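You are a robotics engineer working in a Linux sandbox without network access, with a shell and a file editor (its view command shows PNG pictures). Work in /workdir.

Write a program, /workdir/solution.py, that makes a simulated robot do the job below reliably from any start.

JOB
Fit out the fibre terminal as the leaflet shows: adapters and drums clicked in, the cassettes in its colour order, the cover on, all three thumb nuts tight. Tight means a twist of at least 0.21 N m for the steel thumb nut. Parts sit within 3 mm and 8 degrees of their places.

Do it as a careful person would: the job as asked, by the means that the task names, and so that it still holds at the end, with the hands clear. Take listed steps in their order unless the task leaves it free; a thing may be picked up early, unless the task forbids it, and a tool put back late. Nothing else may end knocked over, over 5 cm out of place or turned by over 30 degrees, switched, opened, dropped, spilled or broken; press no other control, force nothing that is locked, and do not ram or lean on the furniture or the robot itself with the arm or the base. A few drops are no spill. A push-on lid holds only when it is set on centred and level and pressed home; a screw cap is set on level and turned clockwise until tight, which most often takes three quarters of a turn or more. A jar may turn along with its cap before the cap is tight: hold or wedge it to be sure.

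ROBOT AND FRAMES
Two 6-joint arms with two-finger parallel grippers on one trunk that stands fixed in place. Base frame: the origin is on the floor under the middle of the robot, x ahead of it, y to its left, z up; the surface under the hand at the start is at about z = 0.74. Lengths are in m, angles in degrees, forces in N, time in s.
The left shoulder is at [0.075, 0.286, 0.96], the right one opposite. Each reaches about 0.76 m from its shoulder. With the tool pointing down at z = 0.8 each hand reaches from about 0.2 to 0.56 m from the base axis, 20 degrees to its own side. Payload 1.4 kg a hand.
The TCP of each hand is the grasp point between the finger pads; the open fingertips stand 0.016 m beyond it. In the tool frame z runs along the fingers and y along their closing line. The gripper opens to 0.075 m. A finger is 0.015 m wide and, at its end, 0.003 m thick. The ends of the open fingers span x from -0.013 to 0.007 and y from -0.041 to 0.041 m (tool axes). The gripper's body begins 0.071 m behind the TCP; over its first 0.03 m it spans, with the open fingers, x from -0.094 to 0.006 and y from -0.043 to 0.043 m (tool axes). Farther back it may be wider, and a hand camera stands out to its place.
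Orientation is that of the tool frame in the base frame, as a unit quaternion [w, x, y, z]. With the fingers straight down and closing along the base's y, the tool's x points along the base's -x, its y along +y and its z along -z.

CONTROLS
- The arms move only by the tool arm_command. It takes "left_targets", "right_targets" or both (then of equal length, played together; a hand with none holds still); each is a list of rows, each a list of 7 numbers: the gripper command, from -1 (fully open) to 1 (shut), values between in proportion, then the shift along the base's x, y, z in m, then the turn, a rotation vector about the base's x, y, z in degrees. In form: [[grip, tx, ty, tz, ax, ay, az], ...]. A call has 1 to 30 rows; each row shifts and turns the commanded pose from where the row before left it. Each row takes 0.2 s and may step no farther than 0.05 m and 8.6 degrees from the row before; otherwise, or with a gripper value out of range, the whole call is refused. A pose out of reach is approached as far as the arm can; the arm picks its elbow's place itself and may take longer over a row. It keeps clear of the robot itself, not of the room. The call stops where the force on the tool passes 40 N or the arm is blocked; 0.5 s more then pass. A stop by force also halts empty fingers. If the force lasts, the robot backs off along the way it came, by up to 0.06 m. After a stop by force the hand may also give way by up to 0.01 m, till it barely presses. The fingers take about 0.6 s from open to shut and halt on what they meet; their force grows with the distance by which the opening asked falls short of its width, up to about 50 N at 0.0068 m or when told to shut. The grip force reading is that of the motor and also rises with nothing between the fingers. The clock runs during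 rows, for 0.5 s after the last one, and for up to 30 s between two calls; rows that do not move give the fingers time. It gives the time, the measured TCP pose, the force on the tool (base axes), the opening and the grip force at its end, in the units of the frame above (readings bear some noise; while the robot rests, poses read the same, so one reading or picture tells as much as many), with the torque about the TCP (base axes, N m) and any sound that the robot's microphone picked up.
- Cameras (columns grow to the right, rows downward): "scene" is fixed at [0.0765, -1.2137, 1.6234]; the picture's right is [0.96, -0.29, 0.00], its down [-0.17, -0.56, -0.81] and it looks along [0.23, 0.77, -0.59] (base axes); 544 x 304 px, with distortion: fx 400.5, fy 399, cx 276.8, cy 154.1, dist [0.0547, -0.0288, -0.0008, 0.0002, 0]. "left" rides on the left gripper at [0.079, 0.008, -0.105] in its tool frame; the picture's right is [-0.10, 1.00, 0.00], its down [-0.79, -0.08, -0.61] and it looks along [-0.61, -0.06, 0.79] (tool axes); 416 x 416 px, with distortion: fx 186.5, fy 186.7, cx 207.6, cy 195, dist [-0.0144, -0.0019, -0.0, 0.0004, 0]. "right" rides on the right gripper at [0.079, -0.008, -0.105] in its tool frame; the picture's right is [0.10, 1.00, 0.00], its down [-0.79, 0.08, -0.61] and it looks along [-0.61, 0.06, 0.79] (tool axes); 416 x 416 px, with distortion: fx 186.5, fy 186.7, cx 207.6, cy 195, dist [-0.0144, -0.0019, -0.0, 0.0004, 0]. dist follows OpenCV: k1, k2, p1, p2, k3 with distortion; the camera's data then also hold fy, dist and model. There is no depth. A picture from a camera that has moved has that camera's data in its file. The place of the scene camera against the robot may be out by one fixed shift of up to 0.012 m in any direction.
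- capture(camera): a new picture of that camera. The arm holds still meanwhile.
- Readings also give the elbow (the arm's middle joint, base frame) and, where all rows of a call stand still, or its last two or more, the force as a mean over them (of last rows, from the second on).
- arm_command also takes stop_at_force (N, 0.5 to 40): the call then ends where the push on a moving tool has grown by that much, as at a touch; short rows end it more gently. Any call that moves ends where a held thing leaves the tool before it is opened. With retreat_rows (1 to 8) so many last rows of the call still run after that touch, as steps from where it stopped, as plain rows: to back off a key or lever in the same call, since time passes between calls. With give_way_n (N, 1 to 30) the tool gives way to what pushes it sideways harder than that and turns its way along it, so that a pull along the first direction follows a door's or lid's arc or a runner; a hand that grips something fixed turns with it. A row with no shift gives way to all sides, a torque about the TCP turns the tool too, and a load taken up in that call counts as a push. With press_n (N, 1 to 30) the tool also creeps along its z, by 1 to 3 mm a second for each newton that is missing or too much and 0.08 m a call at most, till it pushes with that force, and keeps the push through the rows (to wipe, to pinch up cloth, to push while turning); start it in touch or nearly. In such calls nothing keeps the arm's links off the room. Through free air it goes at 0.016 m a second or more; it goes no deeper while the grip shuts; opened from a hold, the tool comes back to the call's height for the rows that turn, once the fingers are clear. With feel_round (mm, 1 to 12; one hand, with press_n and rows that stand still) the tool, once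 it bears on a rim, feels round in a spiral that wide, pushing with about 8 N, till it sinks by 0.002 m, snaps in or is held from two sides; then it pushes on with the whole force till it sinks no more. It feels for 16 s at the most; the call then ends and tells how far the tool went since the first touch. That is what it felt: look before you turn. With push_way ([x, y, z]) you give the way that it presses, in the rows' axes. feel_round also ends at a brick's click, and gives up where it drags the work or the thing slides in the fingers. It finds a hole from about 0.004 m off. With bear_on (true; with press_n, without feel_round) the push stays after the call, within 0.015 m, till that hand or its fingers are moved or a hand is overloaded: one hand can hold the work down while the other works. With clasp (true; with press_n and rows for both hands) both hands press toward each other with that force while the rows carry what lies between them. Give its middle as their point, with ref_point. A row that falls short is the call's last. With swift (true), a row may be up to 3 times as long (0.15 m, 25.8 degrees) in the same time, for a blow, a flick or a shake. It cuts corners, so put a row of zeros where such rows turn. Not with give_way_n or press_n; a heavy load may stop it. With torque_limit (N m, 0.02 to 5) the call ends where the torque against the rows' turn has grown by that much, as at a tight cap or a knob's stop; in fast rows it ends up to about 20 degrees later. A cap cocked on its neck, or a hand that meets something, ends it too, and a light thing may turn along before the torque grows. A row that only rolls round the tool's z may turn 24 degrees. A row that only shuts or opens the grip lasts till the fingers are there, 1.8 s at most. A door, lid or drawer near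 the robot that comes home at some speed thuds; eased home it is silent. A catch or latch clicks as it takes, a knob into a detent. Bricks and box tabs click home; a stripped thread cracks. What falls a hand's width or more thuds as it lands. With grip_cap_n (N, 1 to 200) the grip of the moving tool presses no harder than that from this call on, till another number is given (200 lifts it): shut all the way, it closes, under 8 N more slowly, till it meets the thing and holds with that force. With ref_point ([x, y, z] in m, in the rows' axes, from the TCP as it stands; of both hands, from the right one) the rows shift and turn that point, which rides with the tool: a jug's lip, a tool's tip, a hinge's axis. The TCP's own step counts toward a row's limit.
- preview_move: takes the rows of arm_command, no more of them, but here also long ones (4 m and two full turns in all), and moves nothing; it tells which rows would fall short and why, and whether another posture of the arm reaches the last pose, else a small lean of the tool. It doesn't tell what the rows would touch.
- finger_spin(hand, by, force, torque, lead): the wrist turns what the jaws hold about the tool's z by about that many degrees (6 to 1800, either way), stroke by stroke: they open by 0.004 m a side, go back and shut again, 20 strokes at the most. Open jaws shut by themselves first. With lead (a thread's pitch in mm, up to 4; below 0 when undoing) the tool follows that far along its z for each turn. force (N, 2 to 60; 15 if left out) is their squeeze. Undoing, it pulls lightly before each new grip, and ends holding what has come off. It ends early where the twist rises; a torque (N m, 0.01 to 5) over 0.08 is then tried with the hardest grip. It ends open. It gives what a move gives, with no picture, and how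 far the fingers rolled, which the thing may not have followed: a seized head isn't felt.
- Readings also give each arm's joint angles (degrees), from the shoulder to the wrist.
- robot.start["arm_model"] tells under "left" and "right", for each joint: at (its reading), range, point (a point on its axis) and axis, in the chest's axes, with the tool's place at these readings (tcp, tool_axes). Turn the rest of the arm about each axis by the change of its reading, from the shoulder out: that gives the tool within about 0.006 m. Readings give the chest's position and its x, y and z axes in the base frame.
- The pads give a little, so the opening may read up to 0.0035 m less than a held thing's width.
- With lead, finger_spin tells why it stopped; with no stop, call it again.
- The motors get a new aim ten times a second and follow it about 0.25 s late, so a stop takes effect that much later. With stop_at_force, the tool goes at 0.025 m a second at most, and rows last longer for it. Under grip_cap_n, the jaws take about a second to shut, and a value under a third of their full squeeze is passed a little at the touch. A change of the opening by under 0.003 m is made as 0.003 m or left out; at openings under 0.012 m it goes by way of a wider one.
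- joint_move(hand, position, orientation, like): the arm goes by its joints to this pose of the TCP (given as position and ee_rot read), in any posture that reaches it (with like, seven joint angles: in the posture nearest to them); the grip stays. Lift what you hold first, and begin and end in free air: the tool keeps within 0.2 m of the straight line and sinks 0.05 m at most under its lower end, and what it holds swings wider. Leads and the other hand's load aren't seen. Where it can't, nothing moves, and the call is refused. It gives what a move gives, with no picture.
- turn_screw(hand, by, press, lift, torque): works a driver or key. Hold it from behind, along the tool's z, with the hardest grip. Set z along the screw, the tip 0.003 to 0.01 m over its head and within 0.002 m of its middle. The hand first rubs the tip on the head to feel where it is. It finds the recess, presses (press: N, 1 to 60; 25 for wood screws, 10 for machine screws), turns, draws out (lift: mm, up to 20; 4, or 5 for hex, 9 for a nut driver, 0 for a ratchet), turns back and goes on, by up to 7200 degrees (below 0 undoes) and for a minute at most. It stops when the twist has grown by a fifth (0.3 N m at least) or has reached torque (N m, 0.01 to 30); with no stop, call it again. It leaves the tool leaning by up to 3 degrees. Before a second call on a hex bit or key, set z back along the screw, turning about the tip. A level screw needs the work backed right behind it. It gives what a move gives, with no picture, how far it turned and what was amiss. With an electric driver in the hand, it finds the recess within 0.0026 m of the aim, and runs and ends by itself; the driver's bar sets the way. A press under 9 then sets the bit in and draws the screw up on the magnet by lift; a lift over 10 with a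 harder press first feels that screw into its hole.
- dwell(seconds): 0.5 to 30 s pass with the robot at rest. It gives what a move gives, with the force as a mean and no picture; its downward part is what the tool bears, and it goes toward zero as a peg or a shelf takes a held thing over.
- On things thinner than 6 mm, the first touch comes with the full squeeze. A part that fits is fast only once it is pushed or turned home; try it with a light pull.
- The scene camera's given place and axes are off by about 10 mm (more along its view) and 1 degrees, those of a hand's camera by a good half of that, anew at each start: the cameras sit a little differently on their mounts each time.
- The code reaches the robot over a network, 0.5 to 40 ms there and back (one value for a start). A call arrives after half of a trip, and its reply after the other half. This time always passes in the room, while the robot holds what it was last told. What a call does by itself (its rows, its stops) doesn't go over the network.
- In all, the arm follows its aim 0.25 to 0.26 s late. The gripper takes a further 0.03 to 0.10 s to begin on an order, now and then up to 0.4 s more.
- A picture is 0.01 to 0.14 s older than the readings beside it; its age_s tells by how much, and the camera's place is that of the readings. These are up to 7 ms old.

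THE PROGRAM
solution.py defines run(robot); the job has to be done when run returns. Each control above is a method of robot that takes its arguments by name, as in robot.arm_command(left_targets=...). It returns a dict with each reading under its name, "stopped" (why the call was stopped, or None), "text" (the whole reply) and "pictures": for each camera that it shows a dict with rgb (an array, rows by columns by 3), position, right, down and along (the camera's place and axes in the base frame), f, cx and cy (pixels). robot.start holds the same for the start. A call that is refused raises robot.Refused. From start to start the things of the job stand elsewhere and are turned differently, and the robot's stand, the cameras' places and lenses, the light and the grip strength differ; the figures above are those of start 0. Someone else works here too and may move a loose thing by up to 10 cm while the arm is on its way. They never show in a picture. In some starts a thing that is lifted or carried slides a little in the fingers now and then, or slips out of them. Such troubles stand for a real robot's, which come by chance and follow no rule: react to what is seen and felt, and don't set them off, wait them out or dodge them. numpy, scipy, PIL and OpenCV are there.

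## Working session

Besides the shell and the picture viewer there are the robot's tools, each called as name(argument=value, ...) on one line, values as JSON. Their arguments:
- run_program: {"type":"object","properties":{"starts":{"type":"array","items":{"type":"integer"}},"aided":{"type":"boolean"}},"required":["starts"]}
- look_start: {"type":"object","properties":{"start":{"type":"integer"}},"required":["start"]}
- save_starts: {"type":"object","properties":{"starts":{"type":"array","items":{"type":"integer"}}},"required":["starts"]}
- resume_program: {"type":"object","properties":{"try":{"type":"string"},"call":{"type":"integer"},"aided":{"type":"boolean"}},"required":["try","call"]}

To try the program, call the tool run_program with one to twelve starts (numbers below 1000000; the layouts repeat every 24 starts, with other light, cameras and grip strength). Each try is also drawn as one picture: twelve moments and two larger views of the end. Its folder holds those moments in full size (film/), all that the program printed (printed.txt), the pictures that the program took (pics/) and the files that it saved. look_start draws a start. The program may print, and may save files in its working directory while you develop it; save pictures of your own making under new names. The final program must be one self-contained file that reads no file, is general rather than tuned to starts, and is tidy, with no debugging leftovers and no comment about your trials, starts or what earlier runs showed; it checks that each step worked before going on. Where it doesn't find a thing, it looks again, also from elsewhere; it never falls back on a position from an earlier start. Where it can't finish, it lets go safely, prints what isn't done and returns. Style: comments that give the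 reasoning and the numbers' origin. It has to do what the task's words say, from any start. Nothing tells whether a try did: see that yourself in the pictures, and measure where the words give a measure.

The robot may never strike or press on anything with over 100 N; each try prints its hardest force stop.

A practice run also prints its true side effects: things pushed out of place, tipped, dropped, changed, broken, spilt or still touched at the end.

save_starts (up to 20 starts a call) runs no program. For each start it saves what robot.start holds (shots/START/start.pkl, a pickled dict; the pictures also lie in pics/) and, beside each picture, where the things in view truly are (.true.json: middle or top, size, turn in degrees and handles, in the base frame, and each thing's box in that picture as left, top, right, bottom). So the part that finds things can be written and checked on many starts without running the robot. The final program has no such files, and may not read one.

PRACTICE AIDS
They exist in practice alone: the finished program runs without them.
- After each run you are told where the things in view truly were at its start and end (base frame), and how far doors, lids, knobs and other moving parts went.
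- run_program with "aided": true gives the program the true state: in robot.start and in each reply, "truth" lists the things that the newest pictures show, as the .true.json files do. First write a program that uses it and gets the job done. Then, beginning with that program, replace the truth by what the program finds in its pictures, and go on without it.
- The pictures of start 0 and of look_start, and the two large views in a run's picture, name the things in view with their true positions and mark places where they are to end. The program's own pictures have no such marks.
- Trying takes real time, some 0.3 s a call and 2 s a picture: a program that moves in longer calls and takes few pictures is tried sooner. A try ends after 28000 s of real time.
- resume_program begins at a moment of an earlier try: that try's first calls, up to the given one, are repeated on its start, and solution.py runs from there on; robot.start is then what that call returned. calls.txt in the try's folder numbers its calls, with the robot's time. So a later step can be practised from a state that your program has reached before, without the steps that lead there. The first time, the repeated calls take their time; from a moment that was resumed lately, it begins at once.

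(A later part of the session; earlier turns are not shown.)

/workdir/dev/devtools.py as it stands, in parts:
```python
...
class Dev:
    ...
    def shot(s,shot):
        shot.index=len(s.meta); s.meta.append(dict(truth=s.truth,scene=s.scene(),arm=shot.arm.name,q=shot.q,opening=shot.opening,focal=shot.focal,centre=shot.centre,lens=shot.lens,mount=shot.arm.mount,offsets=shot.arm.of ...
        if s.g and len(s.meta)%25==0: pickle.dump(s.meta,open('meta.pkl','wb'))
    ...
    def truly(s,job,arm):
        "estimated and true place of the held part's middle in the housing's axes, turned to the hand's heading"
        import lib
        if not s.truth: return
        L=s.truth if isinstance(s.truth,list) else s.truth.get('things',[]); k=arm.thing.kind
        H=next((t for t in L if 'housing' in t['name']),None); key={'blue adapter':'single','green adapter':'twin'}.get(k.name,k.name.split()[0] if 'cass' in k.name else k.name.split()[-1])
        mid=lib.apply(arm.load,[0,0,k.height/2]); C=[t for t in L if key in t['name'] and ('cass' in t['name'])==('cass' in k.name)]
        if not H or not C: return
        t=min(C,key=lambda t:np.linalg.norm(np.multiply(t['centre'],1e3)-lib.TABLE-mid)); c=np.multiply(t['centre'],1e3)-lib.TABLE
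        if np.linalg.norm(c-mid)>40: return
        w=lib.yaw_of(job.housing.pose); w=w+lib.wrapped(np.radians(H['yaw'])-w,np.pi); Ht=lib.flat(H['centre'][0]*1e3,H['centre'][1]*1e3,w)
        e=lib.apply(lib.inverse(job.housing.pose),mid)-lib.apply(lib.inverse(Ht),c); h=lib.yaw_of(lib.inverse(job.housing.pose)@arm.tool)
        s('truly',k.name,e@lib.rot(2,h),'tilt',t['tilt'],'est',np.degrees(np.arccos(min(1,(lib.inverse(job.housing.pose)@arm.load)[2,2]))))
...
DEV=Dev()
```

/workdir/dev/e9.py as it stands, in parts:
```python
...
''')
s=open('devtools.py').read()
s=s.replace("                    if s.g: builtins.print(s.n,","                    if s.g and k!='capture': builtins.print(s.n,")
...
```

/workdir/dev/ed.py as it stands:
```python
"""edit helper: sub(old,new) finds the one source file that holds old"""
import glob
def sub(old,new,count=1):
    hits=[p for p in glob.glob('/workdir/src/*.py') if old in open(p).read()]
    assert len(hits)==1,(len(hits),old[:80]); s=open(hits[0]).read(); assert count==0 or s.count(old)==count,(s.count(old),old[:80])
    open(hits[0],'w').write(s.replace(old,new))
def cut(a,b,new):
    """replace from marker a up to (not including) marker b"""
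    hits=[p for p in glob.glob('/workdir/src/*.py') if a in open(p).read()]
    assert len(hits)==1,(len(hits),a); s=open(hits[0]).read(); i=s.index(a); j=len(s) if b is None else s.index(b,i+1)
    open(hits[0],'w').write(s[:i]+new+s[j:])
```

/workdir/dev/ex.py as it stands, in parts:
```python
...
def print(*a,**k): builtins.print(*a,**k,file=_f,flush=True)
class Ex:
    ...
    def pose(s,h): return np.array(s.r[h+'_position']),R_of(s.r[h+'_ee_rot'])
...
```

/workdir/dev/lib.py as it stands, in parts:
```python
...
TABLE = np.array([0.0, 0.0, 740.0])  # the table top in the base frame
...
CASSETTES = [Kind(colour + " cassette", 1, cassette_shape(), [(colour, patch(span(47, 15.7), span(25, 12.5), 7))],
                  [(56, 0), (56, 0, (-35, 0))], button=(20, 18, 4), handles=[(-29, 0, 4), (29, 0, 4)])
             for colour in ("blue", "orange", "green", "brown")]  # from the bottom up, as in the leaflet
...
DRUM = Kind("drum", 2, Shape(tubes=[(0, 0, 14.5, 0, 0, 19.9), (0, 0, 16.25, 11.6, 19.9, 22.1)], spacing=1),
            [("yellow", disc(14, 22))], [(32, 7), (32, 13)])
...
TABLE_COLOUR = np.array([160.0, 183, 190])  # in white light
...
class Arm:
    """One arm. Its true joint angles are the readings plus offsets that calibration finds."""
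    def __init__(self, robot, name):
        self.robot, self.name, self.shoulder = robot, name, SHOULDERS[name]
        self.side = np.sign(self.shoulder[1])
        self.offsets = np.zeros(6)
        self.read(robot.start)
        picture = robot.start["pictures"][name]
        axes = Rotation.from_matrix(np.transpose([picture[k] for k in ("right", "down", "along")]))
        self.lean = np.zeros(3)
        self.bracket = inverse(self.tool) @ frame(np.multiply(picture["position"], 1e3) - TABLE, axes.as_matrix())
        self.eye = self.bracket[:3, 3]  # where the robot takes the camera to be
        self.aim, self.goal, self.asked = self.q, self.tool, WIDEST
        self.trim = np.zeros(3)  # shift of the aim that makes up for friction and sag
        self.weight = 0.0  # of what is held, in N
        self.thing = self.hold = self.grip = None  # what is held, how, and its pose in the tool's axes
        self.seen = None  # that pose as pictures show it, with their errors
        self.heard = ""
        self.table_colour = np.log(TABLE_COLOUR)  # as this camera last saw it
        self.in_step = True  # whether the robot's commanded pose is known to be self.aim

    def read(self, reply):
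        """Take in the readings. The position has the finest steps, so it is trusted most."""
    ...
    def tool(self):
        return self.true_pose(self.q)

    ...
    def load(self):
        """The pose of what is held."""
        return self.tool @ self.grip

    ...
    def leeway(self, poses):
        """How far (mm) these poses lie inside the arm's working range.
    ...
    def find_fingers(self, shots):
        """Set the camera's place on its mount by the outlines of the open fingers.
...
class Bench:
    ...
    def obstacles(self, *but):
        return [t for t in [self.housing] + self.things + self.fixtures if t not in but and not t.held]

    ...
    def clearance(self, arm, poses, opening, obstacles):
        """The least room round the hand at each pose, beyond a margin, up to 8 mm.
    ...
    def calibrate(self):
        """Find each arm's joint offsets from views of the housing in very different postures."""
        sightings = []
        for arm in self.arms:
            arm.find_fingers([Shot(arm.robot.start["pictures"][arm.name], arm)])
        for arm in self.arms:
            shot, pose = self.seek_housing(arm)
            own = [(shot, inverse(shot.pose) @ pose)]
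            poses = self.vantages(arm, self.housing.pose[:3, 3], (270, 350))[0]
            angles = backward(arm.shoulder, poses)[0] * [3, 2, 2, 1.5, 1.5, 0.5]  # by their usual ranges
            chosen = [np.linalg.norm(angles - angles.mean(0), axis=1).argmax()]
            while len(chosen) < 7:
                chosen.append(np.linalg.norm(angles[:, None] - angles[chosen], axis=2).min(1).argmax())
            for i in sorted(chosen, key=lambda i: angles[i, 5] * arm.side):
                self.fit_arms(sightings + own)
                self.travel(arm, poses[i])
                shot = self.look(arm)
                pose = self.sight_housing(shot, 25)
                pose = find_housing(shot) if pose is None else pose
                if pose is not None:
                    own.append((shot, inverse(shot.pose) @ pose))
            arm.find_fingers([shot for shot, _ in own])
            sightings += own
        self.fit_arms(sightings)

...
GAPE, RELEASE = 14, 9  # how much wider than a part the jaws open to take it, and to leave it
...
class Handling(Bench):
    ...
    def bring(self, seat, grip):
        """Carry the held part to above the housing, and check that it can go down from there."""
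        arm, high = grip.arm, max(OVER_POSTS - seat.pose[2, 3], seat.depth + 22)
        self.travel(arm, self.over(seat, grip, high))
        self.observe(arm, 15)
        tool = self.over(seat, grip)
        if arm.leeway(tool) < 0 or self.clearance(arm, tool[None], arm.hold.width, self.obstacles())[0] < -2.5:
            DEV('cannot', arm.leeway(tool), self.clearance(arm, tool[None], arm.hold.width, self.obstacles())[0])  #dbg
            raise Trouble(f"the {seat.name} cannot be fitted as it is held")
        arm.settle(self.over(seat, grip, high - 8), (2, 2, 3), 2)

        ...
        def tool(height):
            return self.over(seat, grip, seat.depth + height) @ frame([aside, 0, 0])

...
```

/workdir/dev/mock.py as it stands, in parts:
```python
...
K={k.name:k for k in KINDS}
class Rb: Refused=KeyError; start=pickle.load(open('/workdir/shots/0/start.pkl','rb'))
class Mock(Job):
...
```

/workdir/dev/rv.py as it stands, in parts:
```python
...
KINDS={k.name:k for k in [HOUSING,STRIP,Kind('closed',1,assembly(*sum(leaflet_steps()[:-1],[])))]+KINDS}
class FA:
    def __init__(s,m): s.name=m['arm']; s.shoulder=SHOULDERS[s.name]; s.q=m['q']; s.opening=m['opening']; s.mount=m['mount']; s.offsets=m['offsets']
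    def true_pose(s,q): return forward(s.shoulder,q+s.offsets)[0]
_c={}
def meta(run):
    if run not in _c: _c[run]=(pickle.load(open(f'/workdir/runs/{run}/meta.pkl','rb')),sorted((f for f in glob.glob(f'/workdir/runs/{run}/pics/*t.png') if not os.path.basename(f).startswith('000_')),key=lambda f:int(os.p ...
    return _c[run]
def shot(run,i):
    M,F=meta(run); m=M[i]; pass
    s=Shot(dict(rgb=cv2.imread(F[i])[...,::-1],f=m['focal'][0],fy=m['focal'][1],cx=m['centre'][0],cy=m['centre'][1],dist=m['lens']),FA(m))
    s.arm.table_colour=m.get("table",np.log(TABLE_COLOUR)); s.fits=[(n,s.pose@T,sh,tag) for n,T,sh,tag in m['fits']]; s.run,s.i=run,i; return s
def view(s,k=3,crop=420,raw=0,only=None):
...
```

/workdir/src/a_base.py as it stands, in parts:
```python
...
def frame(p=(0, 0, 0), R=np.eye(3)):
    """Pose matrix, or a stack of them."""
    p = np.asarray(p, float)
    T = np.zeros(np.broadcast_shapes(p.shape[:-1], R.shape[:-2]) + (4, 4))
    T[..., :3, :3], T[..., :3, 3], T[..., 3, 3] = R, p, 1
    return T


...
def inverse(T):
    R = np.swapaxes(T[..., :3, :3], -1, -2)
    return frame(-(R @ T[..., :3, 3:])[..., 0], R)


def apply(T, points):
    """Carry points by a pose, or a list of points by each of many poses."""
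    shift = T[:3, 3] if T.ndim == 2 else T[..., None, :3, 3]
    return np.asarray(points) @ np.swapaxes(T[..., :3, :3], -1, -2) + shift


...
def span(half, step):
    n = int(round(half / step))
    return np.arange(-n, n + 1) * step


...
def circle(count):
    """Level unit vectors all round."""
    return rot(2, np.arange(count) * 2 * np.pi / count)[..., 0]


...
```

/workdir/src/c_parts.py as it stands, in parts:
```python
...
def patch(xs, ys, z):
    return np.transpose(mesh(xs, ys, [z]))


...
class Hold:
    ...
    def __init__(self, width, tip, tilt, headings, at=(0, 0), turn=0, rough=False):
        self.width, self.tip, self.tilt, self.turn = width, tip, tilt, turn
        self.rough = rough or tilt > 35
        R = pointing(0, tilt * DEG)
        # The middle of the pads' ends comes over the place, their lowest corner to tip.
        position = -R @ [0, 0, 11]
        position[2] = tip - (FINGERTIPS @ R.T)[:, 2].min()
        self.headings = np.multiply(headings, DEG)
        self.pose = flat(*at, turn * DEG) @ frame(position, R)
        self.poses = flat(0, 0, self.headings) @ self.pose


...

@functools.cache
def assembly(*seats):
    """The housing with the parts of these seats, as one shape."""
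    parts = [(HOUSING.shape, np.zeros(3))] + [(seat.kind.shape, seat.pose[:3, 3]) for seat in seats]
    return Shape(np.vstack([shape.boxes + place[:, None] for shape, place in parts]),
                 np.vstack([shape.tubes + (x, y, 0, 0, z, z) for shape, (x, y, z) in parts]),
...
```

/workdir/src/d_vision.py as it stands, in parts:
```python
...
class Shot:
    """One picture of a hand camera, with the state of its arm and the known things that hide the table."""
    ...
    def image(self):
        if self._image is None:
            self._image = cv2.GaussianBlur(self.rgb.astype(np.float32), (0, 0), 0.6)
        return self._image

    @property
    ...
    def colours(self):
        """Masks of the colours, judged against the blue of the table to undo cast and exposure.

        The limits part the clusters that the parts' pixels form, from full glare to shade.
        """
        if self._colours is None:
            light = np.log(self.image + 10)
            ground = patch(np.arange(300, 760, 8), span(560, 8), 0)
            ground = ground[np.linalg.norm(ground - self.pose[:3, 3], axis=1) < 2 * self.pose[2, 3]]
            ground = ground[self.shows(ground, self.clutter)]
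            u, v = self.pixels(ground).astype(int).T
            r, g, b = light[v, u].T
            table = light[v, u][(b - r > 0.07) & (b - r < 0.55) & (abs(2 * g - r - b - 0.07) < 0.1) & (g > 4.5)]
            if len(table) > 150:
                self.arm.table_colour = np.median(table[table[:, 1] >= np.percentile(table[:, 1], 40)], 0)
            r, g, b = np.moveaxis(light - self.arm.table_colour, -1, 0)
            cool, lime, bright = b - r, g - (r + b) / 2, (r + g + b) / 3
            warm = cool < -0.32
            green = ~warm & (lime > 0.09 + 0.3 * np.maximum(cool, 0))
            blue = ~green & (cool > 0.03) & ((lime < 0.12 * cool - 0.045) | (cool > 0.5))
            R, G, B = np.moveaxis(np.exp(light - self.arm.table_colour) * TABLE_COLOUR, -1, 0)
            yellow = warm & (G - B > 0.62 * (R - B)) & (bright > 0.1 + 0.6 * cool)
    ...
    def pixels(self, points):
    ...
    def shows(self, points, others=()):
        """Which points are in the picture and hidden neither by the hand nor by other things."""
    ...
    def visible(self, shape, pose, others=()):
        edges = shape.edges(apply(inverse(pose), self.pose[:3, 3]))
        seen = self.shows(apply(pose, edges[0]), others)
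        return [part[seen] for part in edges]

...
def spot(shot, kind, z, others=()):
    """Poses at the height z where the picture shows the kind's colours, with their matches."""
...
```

View /workdir/v/a.png

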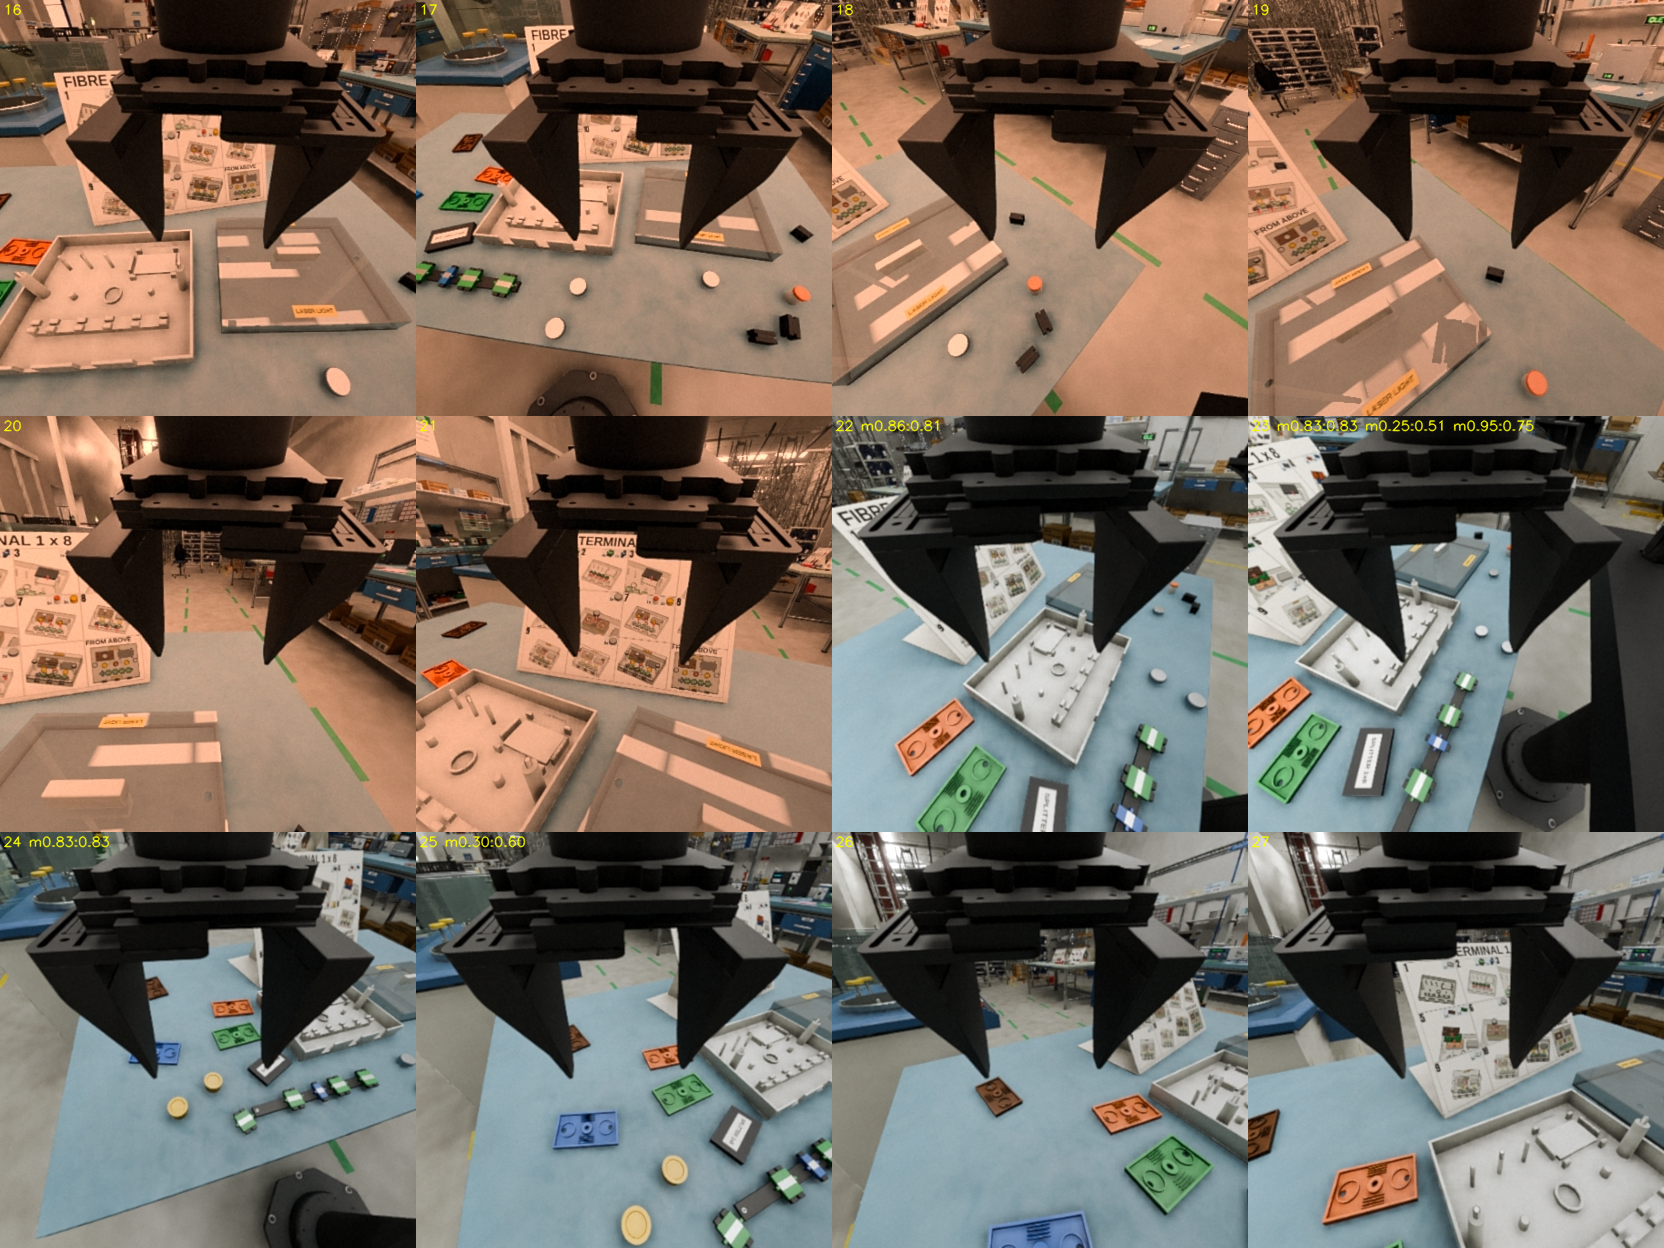

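```bash
cd /workdir/dev; export OMP_NUM_THREADS=1 OPENBLAS_NUM_THREADS=1; grep -E "p27\] (stock|table)" ../runs/020_start235/log.txt | sed -E 's/ +/ /g' | cut -c1-120 | head -30; cat > t44.py <<'E'
from rv import *
s=shot('020_start235',25); s.colours; print(np.exp(s.arm.table_colour)); 
print([(round(m,2),DEV.xyw(p)) for m,p in spot(s,CASSETTES[0],0)]); print(s.image[300,170],s.image[305,150],s.image[260,130])
ims=[]
for i in (25,17):
    s=shot('020_start235',i); im=np.zeros_like(s.rgb)
    for c,v in dict(table=(90,120,140),green=(0,255,0),blue=(0,0,255),yellow=(255,255,0),orange=(255,128,0),brown=(120,60,0),pale=(255,255,255),black=(255,0,255)).items(): im[s.colours[c]]=v
    ims+=[s.rgb,im]
cv2.imwrite('/workdir/v/a.png',np.hstack(ims)[...,::-1])
# casts in all recorded runs
import glob
R=[]
for f in sorted(glob.glob('/workdir/runs/0[12]*/pics/000_[lr]*.png')+glob.glob('/workdir/shots/*/pics/000_[lr]*.png')):
    im=cv2.imread(f)[...,::-1].astype(float); g=np.log(im[30:110,170:250].reshape(-1,3).mean(0)+1); a=np.log(im.reshape(-1,3).mean(0)); R.append((a[2]-a[0],2*a[1]-a[0]-a[2],a[1],g[2]-g[0],f[9:-4]))
R.sort(); print(len(R)); [print(np.round(r[:4],2).tolist(),r[4]) for r in R[:8]+R[len(R)//2:len(R)//2+1]+R[-5:]]
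E
python t44.py
```

```text
[123s c88 p27] table [150 181 790 628] strip [255 331 89 0 0] leaflet [465 370 -92 0 0]
[123s c88 p27] stock orange cassette 0.79 0.86 [606 244 -98 0 0]
[123s c88 p27] stock green adapter 0.94 0.88 [327 328 -76 0 0]
[123s c88 p27] stock green adapter 0.78 0.88 [339 233 -92 0 0]
[123s c88 p27] stock capsule 0.27 0.4 [563 209 0 0 0]
[123s c88 p27] stock grommet 0.75 0.8 [336 205 -90 0 0]
[123s c88 p27] stock grommet 0.32 0.45 [340 290 -88 0 0]
[156.7 180.4 189.1]
[(np.float64(1.0), array([515, 453,  72,   0,   0]))]
[94.7 92.6 82.5] [9.2 9.5 8.6] [11.1 12.7 11.9]
186
[-0.5, -0.02, 4.44, -0.61] runs/020_start235/pics/000_right
[-0.21, 0.07, 4.44, -0.26] runs/013_start126/pics/000_left
[-0.17, 0.12, 4.57, -0.19] shots/13/pics/000_left
[-0.12, -0.0, 4.87, -0.19] shots/16/pics/000_right
[-0.12, 0.12, 4.69, -0.18] runs/013_start124/pics/000_left
[-0.09, 0.11, 4.7, -0.12] shots/13/pics/000_right
[-0.07, 0.05, 4.71, -0.09] runs/020_start224/pics/000_right
[-0.06, 0.1, 4.76, -0.11] shots/17/pics/000_left
[0.06, 0.16, 4.63, 0.18] shots/22/pics/000_right
[0.25, 0.08, 4.89, 0.31] runs/011_start118/pics/000_right
[0.25, 0.08, 4.66, 0.21] runs/015_start158/pics/000_right
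[0.25, 0.08, 4.66, 0.21] runs/018_start158/pics/000_right
[0.28, 0.12, 4.36, 0.33] runs/012_start120/pics/000_right
[0.28, 0.12, 4.36, 0.33] runs/013_start120/pics/000_right
```

View /workdir/v/a.png

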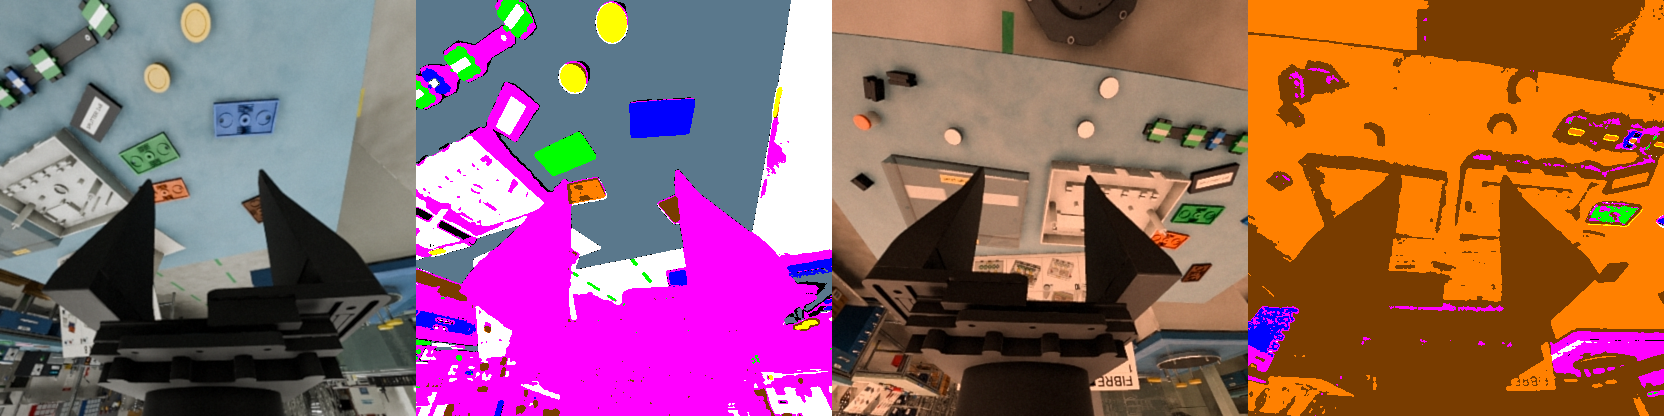

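```bash
cd /workdir/dev; export OMP_NUM_THREADS=1 OPENBLAS_NUM_THREADS=1; cat > t45.py <<'E'
from rv import *
import json
st=pickle.load(open('/workdir/shots/0/start.pkl','rb'))
class Rb: start=st
R=[]
for d in sorted(glob.glob('/workdir/runs/0[12]*')):
    run=os.path.basename(d)
    try: M=meta(run)[0]
    except Exception: continue
    if not M or 'table' not in M[0]: continue
    for name in ('left','right'):
        j=json.load(open(f'{d}/pics/000_{name}.json')); im=cv2.imread(f'{d}/pics/000_{name}.png')[...,::-1]
        arm=Arm(Rb,name); s=Shot(dict(j,rgb=im),arm)
        s.pose=frame(np.multiply(j['position'],1e3)-TABLE,np.transpose([j[k] for k in('right','down','along')])); s.tool=s.pose@inverse(arm.mount)
        g=patch(np.arange(300,760,8),span(560,8),0); g=g[np.linalg.norm(g-s.pose[:3,3],axis=1)<2*s.pose[2,3]]; g=g[s.shows(g)]
        u,v=s.pixels(g).astype(int).T; L=np.log(s.image[v,u]+1); L=L[L[:,1]>np.median(L[:,1])-.4]; c=L[:,2]-L[:,0]; lo,hi=np.percentile(c,[65,90]); e=np.median(L[(c>lo)&(c<hi)],0)
        T=np.array([m['table'] for m in M if m['arm']==name and m['fits']][-8:]); T=np.log(np.exp(T)-10); t=np.median(T,0)
        f=lambda x:(x[...,2]-x[...,0],2*x[...,1]-x[...,0]-x[...,2])
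        R.append((*f(e),*f(t),e[1],t[1],np.ptp(f(T)[0]),np.ptp(T[:,1])))
        if abs(R[-1][0]-R[-1][2])>.04: print(run,name,np.round(R[-1],2).tolist())
R=np.array(R); np.set_printoptions(precision=3); print(len(R),np.percentile(R,[0,5,50,95,100],axis=0)); print(np.percentile(R[:,:2]-R[:,2:4],[2,10,50,90,100],axis=0))
E
python t45.py
```

```text
018_start148 right [0.3100000023841858, 0.17000000178813934, 0.23999999463558197, 0.11999999731779099, 4.940000057220459, 5.099999904632568, 0.0, 0.0]
018_start168 left [0.25999999046325684, 0.18000000715255737, 0.20999999344348907, 0.14000000059604645, 4.980000019073486, 5.079999923706055, 0.0, 0.0]
018_start168 right [0.30000001192092896, 0.20000000298023224, 0.25, 0.17000000178813934, 4.980000019073486, 5.090000152587891, 0.0, 0.0]
018_start172 left [0.25999999046325684, 0.10999999940395355, 0.3499999940395355, 0.1599999964237213, 4.989999771118164, 4.949999809265137, 0.0, 0.0]
018_start172 right [0.3199999928474426, 0.11999999731779099, 0.27000001072883606, 0.07999999821186066, 5.070000171661377, 5.070000171661377, 0.0, 0.0]
020_start235 right [-0.3, 0.02, 0.18, 0.1, 4.9, 5.15, 0.0, 0.0]
54 [[-0.299  0.017  0.094  0.059  4.67   4.559  0.     0.   ]
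 [ 0.114  0.064  0.117  0.066  4.922  4.904  0.     0.   ]
 [ 0.212  0.113  0.221  0.106  5.081  5.101  0.018  0.067]
 [ 0.313  0.166  0.313  0.148  5.308  5.254  0.064  0.175]
 [ 0.393  0.2    0.361  0.17   5.313  5.312  0.076  0.182]]
[[-0.087 -0.049]
 [-0.021 -0.018]
 [ 0.002  0.003]
 [ 0.035  0.026]
 [ 0.073  0.046]]
```

```bash
cd /workdir/dev; export OMP_NUM_THREADS=1 OPENBLAS_NUM_THREADS=1; cat > /tmp/e.py <<'E'
from ed import *
sub('''            self._image = cv2.GaussianBlur(self.rgb.astype(np.float32), (0, 0), 0.6)
        return self._image
''','''            # A channel that has run over may be as bright as the others.
            image = (self.rgb * self.arm.balance).astype(np.float32)
            self._image = cv2.GaussianBlur(np.where(self.rgb > 250, image.max(2, keepdims=True), image), (0, 0), 0.6)
        return self._image

    def ground(self):
        """Logarithms of the colours on the near part of the table, where no known thing hides it."""
        points = patch(np.arange(300, 760, 8), span(560, 8), 0)
        points = points[np.linalg.norm(points - self.pose[:3, 3], axis=1) < 2 * self.pose[2, 3]]
        u, v = self.pixels(points[self.shows(points, self.clutter)]).astype(int).T
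        return np.log(self.image[v, u] + 10)

    def white_balance(self):
        """Gains that undo the camera's colour cast. The table is the bluest of the large surfaces."""
        light = self.ground()
        light = light[light[:, 1] > np.median(light[:, 1]) - 0.4]
        order = np.argsort(light[:, 2] - light[:, 0])
        table = np.median(light[order[int(0.65 * len(order)):int(0.9 * len(order))]], 0)
        gains = (TABLE_COLOUR - 10) / (np.exp(table) - 10)
        return gains / gains.prod() ** (1 / 3)
''')
sub('''            light = np.log(self.image + 10)
            ground = patch(np.arange(300, 760, 8), span(560, 8), 0)
            ground = ground[np.linalg.norm(ground - self.pose[:3, 3], axis=1) < 2 * self.pose[2, 3]]
            ground = ground[self.shows(ground, self.clutter)]
            u, v = self.pixels(ground).astype(int).T
            r, g, b = light[v, u].T
            table = light[v, u][(b - r > 0.07) & (b - r < 0.55) & (abs(2 * g - r - b - 0.07) < 0.1) & (g > 4.5)]
''','''            light, ground = np.log(self.image + 10), self.ground()
            r, g, b = ground.T
            table = ground[(b - r > 0.06) & (b - r < 0.35) & (abs(2 * g - r - b - 0.09) < 0.1) & (g > 4.4)]
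''')
sub('''        self.table_colour = np.log(TABLE_COLOUR)  # as this camera last saw it
''','''        self.balance = np.ones(3)  # gains of the camera's colours
        self.table_colour = np.log(TABLE_COLOUR)  # as this camera last saw it
''')
sub('''            arm.find_fingers([Shot(arm.robot.start["pictures"][arm.name], arm)])
''','''            shot = Shot(arm.robot.start["pictures"][arm.name], arm)
            arm.balance = arm.balance * shot.white_balance()
            arm.find_fingers([shot])
''')
sub('''        if arm.leeway(tool) < 0 or self.clearance(arm, tool[None], arm.hold.width, self.obstacles())[0] < -2.5:
            DEV('cannot', arm.leeway(tool), self.clearance(arm, tool[None], arm.hold.width, self.obstacles())[0])  #dbg
''','''        room = self.clearance(arm, tool[None], arm.hold.width + RELEASE, self.obstacles())[0]
        if arm.leeway(tool) < 0 or room < -2.5:
            DEV('cannot', arm.leeway(tool), room)  #dbg
''')
E
PYTHONPATH=. python /tmp/e.py; ../build; python - <<'E'
s=open('rv.py').read()
s=s.replace("s.offsets=m['offsets']\n","s.offsets=m['offsets']; s.balance=m.get('balance',np.ones(3))\n",1)
s=s.replace("    s.arm.table_colour=m.get","    if 'balance' not in m: s.arm.balance=balance(run,m['arm'])\n    s.arm.table_colour=m.get")
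s=s.replace("def shot(run,i):",'''@functools.cache
def balance(run,name):
    import json; d='/workdir/runs/'+run; j=json.load(open(f'{d}/pics/000_{name}.json')); m=next(m for m in meta(run)[0] if m['arm']==name); s=Shot(dict(j,rgb=cv2.imread(f'{d}/pics/000_{name}.png')[...,::-1]),FA(m))
    s.pose=frame(np.multiply(j['position'],1e3)-TABLE,np.transpose([j[k] for k in('right','down','along')])); s.tool=s.pose@inverse(s.arm.mount); return s.white_balance()
def shot(run,i):''')
open('rv.py','w').write(s)
s=open('devtools.py').read(); s=s.replace("dict(truth=s.truth,","dict(balance=shot.arm.balance,truth=s.truth,"); open('devtools.py','w').write(s)
E
cat > t44.py <<'E'
from rv import *
ims=[]
for r,i in (('020_start235',17),('020_start235',16)):
    s=shot(r,i); s.clutter=[]; im=np.zeros_like(s.rgb); print(s.arm.balance)
    for c,v in dict(table=(90,120,140),green=(0,255,0),blue=(0,0,255),yellow=(255,255,0),orange=(255,128,0),brown=(120,60,0),pale=(255,255,255),black=(255,0,255)).items(): im[s.colours[c]]=v
    ims+=[np.clip(s.image,0,255).astype(np.uint8),im]
cv2.imwrite('/workdir/v/a.png',np.hstack(ims)[...,::-1])
E
python t44.py
```

```text
[0.8 1.  1.3]
[0.8 1.  1.3]
```

View /workdir/v/a.png

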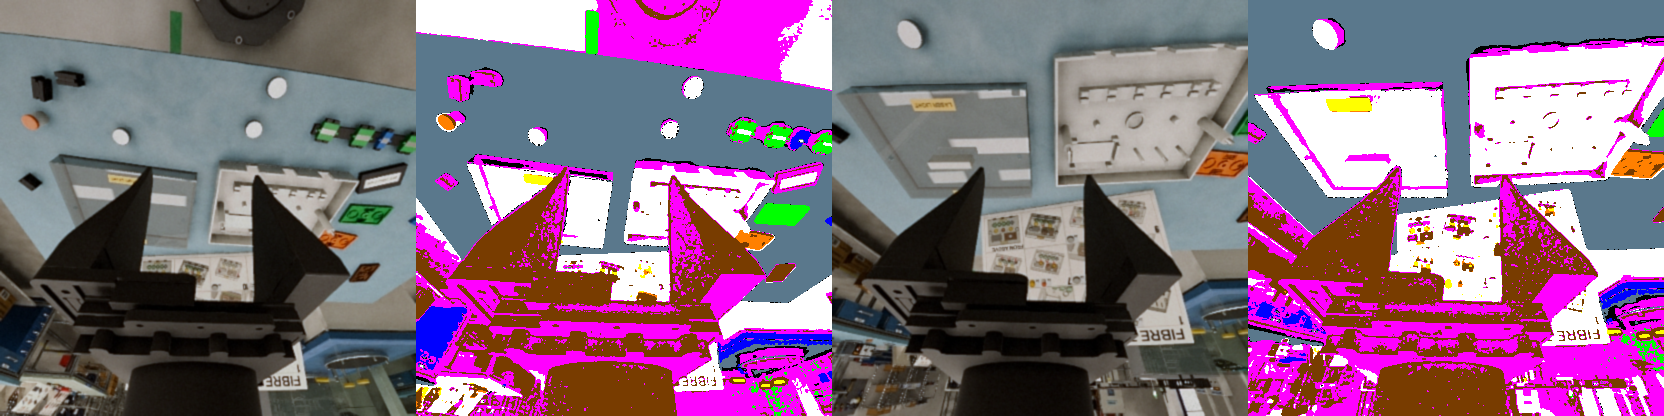

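```bash
cd /workdir/dev; export OMP_NUM_THREADS=1 OPENBLAS_NUM_THREADS=1; cat > ts.py <<'E'
import sys,glob,re,collections,numpy as np
np.set_printoptions(precision=1,suppress=True,linewidth=150)
D=collections.defaultdict(list); L=collections.defaultdict(list)
for f in sorted(glob.glob(f'/workdir/runs/{sys.argv[1]}*/log.txt')):
    for l in open(f):
        m=re.match(r'\[(.*?)\] truly (.*?) \[(.*)\] tilt (\S+) est (\S+)',l)
        if m:
            v=[float(x) for x in m[3].split()]+[float(m[4]),float(m[5])]; D[m[2].split()[-1]].append(v)
            if max(map(abs,v[:2]))>3 or abs(v[2])>4.5: print(f.split('/')[3],l.strip()[:100])
for k,v in D.items(): v=np.array(v); print(k,len(v),'mean',v[:,:3].mean(0),'sd',v[:,:3].std(0),'tilt',v[:,3:].mean(0))
E
python ts.py 020; cat > t46.py <<'E'
from rv import *
import re
D=[]
for f in sorted(glob.glob('/workdir/runs/0[12][90]*/log.txt')):
    run=f.split('/')[3]
    for l in open(f):
        m=re.match(r'\[(\d+)s c(\d+) p(\d+)\] DROP (.*?) \| (\w+) \| (.*)',l)
        if not m: continue
        i=int(m[3])+1; M=meta(run)[0]; k=KINDS[m[4]]; place=np.array(m[6].split(),float)
        if i+2>=len(M): continue
        key={'blue adapter':'single','green adapter':'twin'}.get(k.name,k.name.split()[0] if 'cass' in k.name else k.name.split()[-1])
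        def cands(j): return [t for t in M[j]['truth'] if key in t['name'] and ('cass' in t['name'])==('cass' in k.name)]
        old=[t['centre'] for j in range(i) for t in cands(j)]
        C=[t for j in (i,i+1,i+2) for t in cands(j) if all(np.linalg.norm(np.subtract(t['centre'],o))>.003 for o in old)]
        t=min(C,key=lambda t:np.hypot(*(np.multiply(t['centre'],1e3)-place)[:2]),default=None)
        c=t and np.multiply(t['centre'],1e3)-TABLE
        D.append(dict(run=run,i=i,kind=k.name,mode=m[5],place=place,c=c,tilt=t and t['tilt']))
pickle.dump(D,open('drops.pkl','wb')); print(len(D))
for k in sorted({d['kind'].split()[-1] for d in D}):
    print(k,' '.join(f"{d['mode'][0]}:{np.hypot(*(d['c']-d['place'])[:2]):.0f}/{d['tilt']}" if d['tilt'] is not None else d['mode'][0]+':?' for d in D if d['kind'].endswith(k)))
E
python t46.py
```

```text
020_start251 [276s c176 p45] truly drum [3.1 0.1 0. ] tilt 1 est 0.38
cassette 51 mean [ 0.5  0.1 -0.1] sd [1.5 0.5 0.8] tilt [0.8 0.6]
splitter 6 mean [-0.4  0.6 -0.6] sd [1.7 0.5 0.6] tilt [0.5 0.4]
capsule 10 mean [ 1.   0.2 -0.6] sd [0.9 0.3 0.9] tilt [0.6 0.5]
cover 7 mean [ 0.5 -0.2 -0.7] sd [0.3 0.3 0.2] tilt [0.9 1. ]
grommet 7 mean [ 1.   0.2 -0.3] sd [0.5 0.3 0.5] tilt [1.  0.7]
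adapter 7 mean [ 0.   0.1 -1. ] sd [1.  0.4 0.9] tilt [0.9 0.9]
drum 2 mean [2.8 0.1 0.4] sd [0.3 0.1 0.4] tilt [1.  0.4]
63
adapter f:35/180 f:43/180 g:6/0 g:5/0 g:6/31 a:57/167 f:54/14 f:46/180 g:14/25 f:13/116 g:6/0 f:15/90 g:5/0 f:96/0 f:37/90 f:61/180
capsule g:14/0 g:41/180 g:37/58 f:66/180 f:55/90 f:152/90
cassette f:29/127 g:11/25 f:16/14 f:23/22 f:14/9
cover f:3/17
drum f:? g:9/0 f:? f:? a:? g:30/84 f:64/180 f:? f:?
grommet a:17/90 a:40/180 g:26/90 a:19/90 a:19/90 f:89/90 g:9/0 f:10/26 a:29/66 f:16/90 f:16/90
nut f:? g:? f:? g:? g:? g:? f:? a:? f:? f:? f:? f:? f:?
splitter f:11/0 f:22/16
```

```bash
cd /workdir/dev; export OMP_NUM_THREADS=1 OPENBLAS_NUM_THREADS=1; cat > t47.py <<'E'
from rv import *
D=pickle.load(open('drops.pkl','rb')); ims=[]
for n,d in enumerate(D):
    if d['c'] is None or 'cass' in d['kind'] or d['kind'] in('cover','splitter'): continue
    s=shot(d['run'],d['i']); M=meta(d['run'])[0][d['i']]; H=next(t for t in M['truth'] if 'housing' in t['name'])
    c=d['c']+(M['scene']['H'][:3,3]-np.multiply(H['centre'],1e3))*[1,1,0]
    uv=s.pixels(c); im=cv2.getRectSubPix(s.rgb,(64,64),tuple(map(float,uv)))[::-1,::-1]; im=cv2.resize(im,None,fx=2.5,fy=2.5,interpolation=cv2.INTER_CUBIC)
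    cv2.putText(im,f"{n} t{d['tilt']}",(2,12),0,.45,(255,0,0),1,cv2.LINE_AA); ims.append((d['kind'],im))
ims=[i for _,i in sorted(ims,key=lambda x:x[0])]; ims+=[0*ims[0]]*(-len(ims)%9)
cv2.imwrite('/workdir/v/a.png',np.vstack([np.hstack(ims[i:i+9]) for i in range(0,len(ims),9)])[...,::-1])
E
python t47.py
```

```text
(no output)
```

View /workdir/v/a.png

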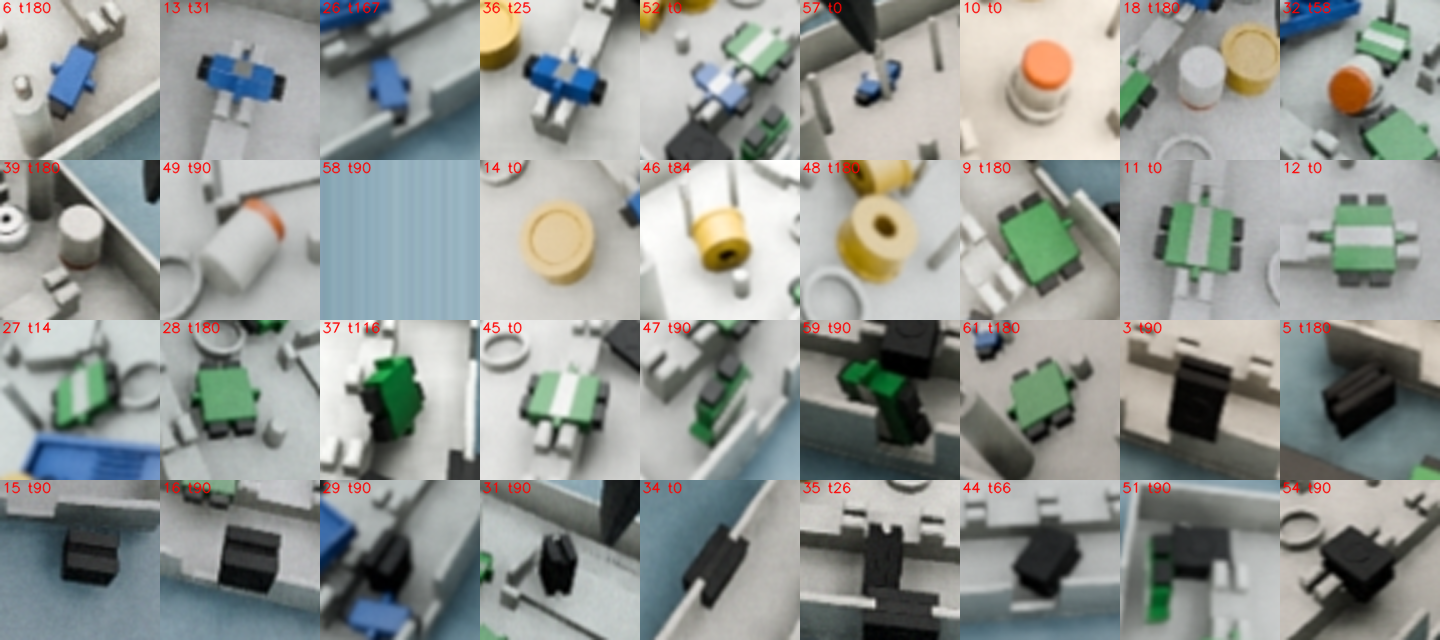

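```bash
cd /workdir/dev; export OMP_NUM_THREADS=1 OPENBLAS_NUM_THREADS=1; grep -h -E "grip drum|took drum|truly drum" ../runs/020_start251/log.txt | sed -E 's/ +/ /g' | cut -c1-140; cat > t48.py <<'E'
from rv import *
ims=[]
for r,i in (('020_start251',44),('020_start251',45)):
    s=shot(r,i); f=[x for x in s.fits if x[3]=='grip'][0]; uv=s.pixels(apply(f[1],[0,0,11]))
    im=cv2.resize(cv2.getRectSubPix(s.rgb,(80,80),tuple(map(float,uv))),None,fx=5,fy=5,interpolation=cv2.INTER_CUBIC); ims.append(im.copy()[::-1,::-1])
    for p in s.pixels(apply(f[1],s.visible(DRUM.shape,f[1])[0])): cv2.circle(im,tuple(np.rint((p-uv+40)*5-.5).astype(int)),1,(255,0,0),-1)
    ims.append(im[::-1,::-1])
cv2.imwrite('/workdir/v/a.png',np.hstack(ims)[...,::-1])
E
python t48.py
```

```text
[270s c170 p43] took drum error -1.92 31.9 [-0.7 0. -1.1 0. -0.3 0. ]
[272s c173 p44] grip drum 31.9 [ 5.4 0.3 0.1 0.1 -1. 0. ] 0.71 0.71 => [ 2.7 0.2 1. 0. -0.2 0. ]
[276s c176 p45] grip drum 31.9 [-0.1 0.1 0.1 0.2 -0. 0.1] 0.82 0.67 => [ 0. 0. -0. 0. -0. 0.]
[276s c176 p45] truly drum [3.1 0.1 0. ] tilt 1 est 0.38
[360s c234 p56] took drum error 2.11 31.9 [ 0.3 0. -1. 0. -0.1 0. ]
[362s c237 p57] grip drum 31.9 [-0.3 -0. -0. 0.1 -1. -0. ] 0.73 0.38 => [-0.1 -0. -0.1 0. -0.2 -0. ]
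```

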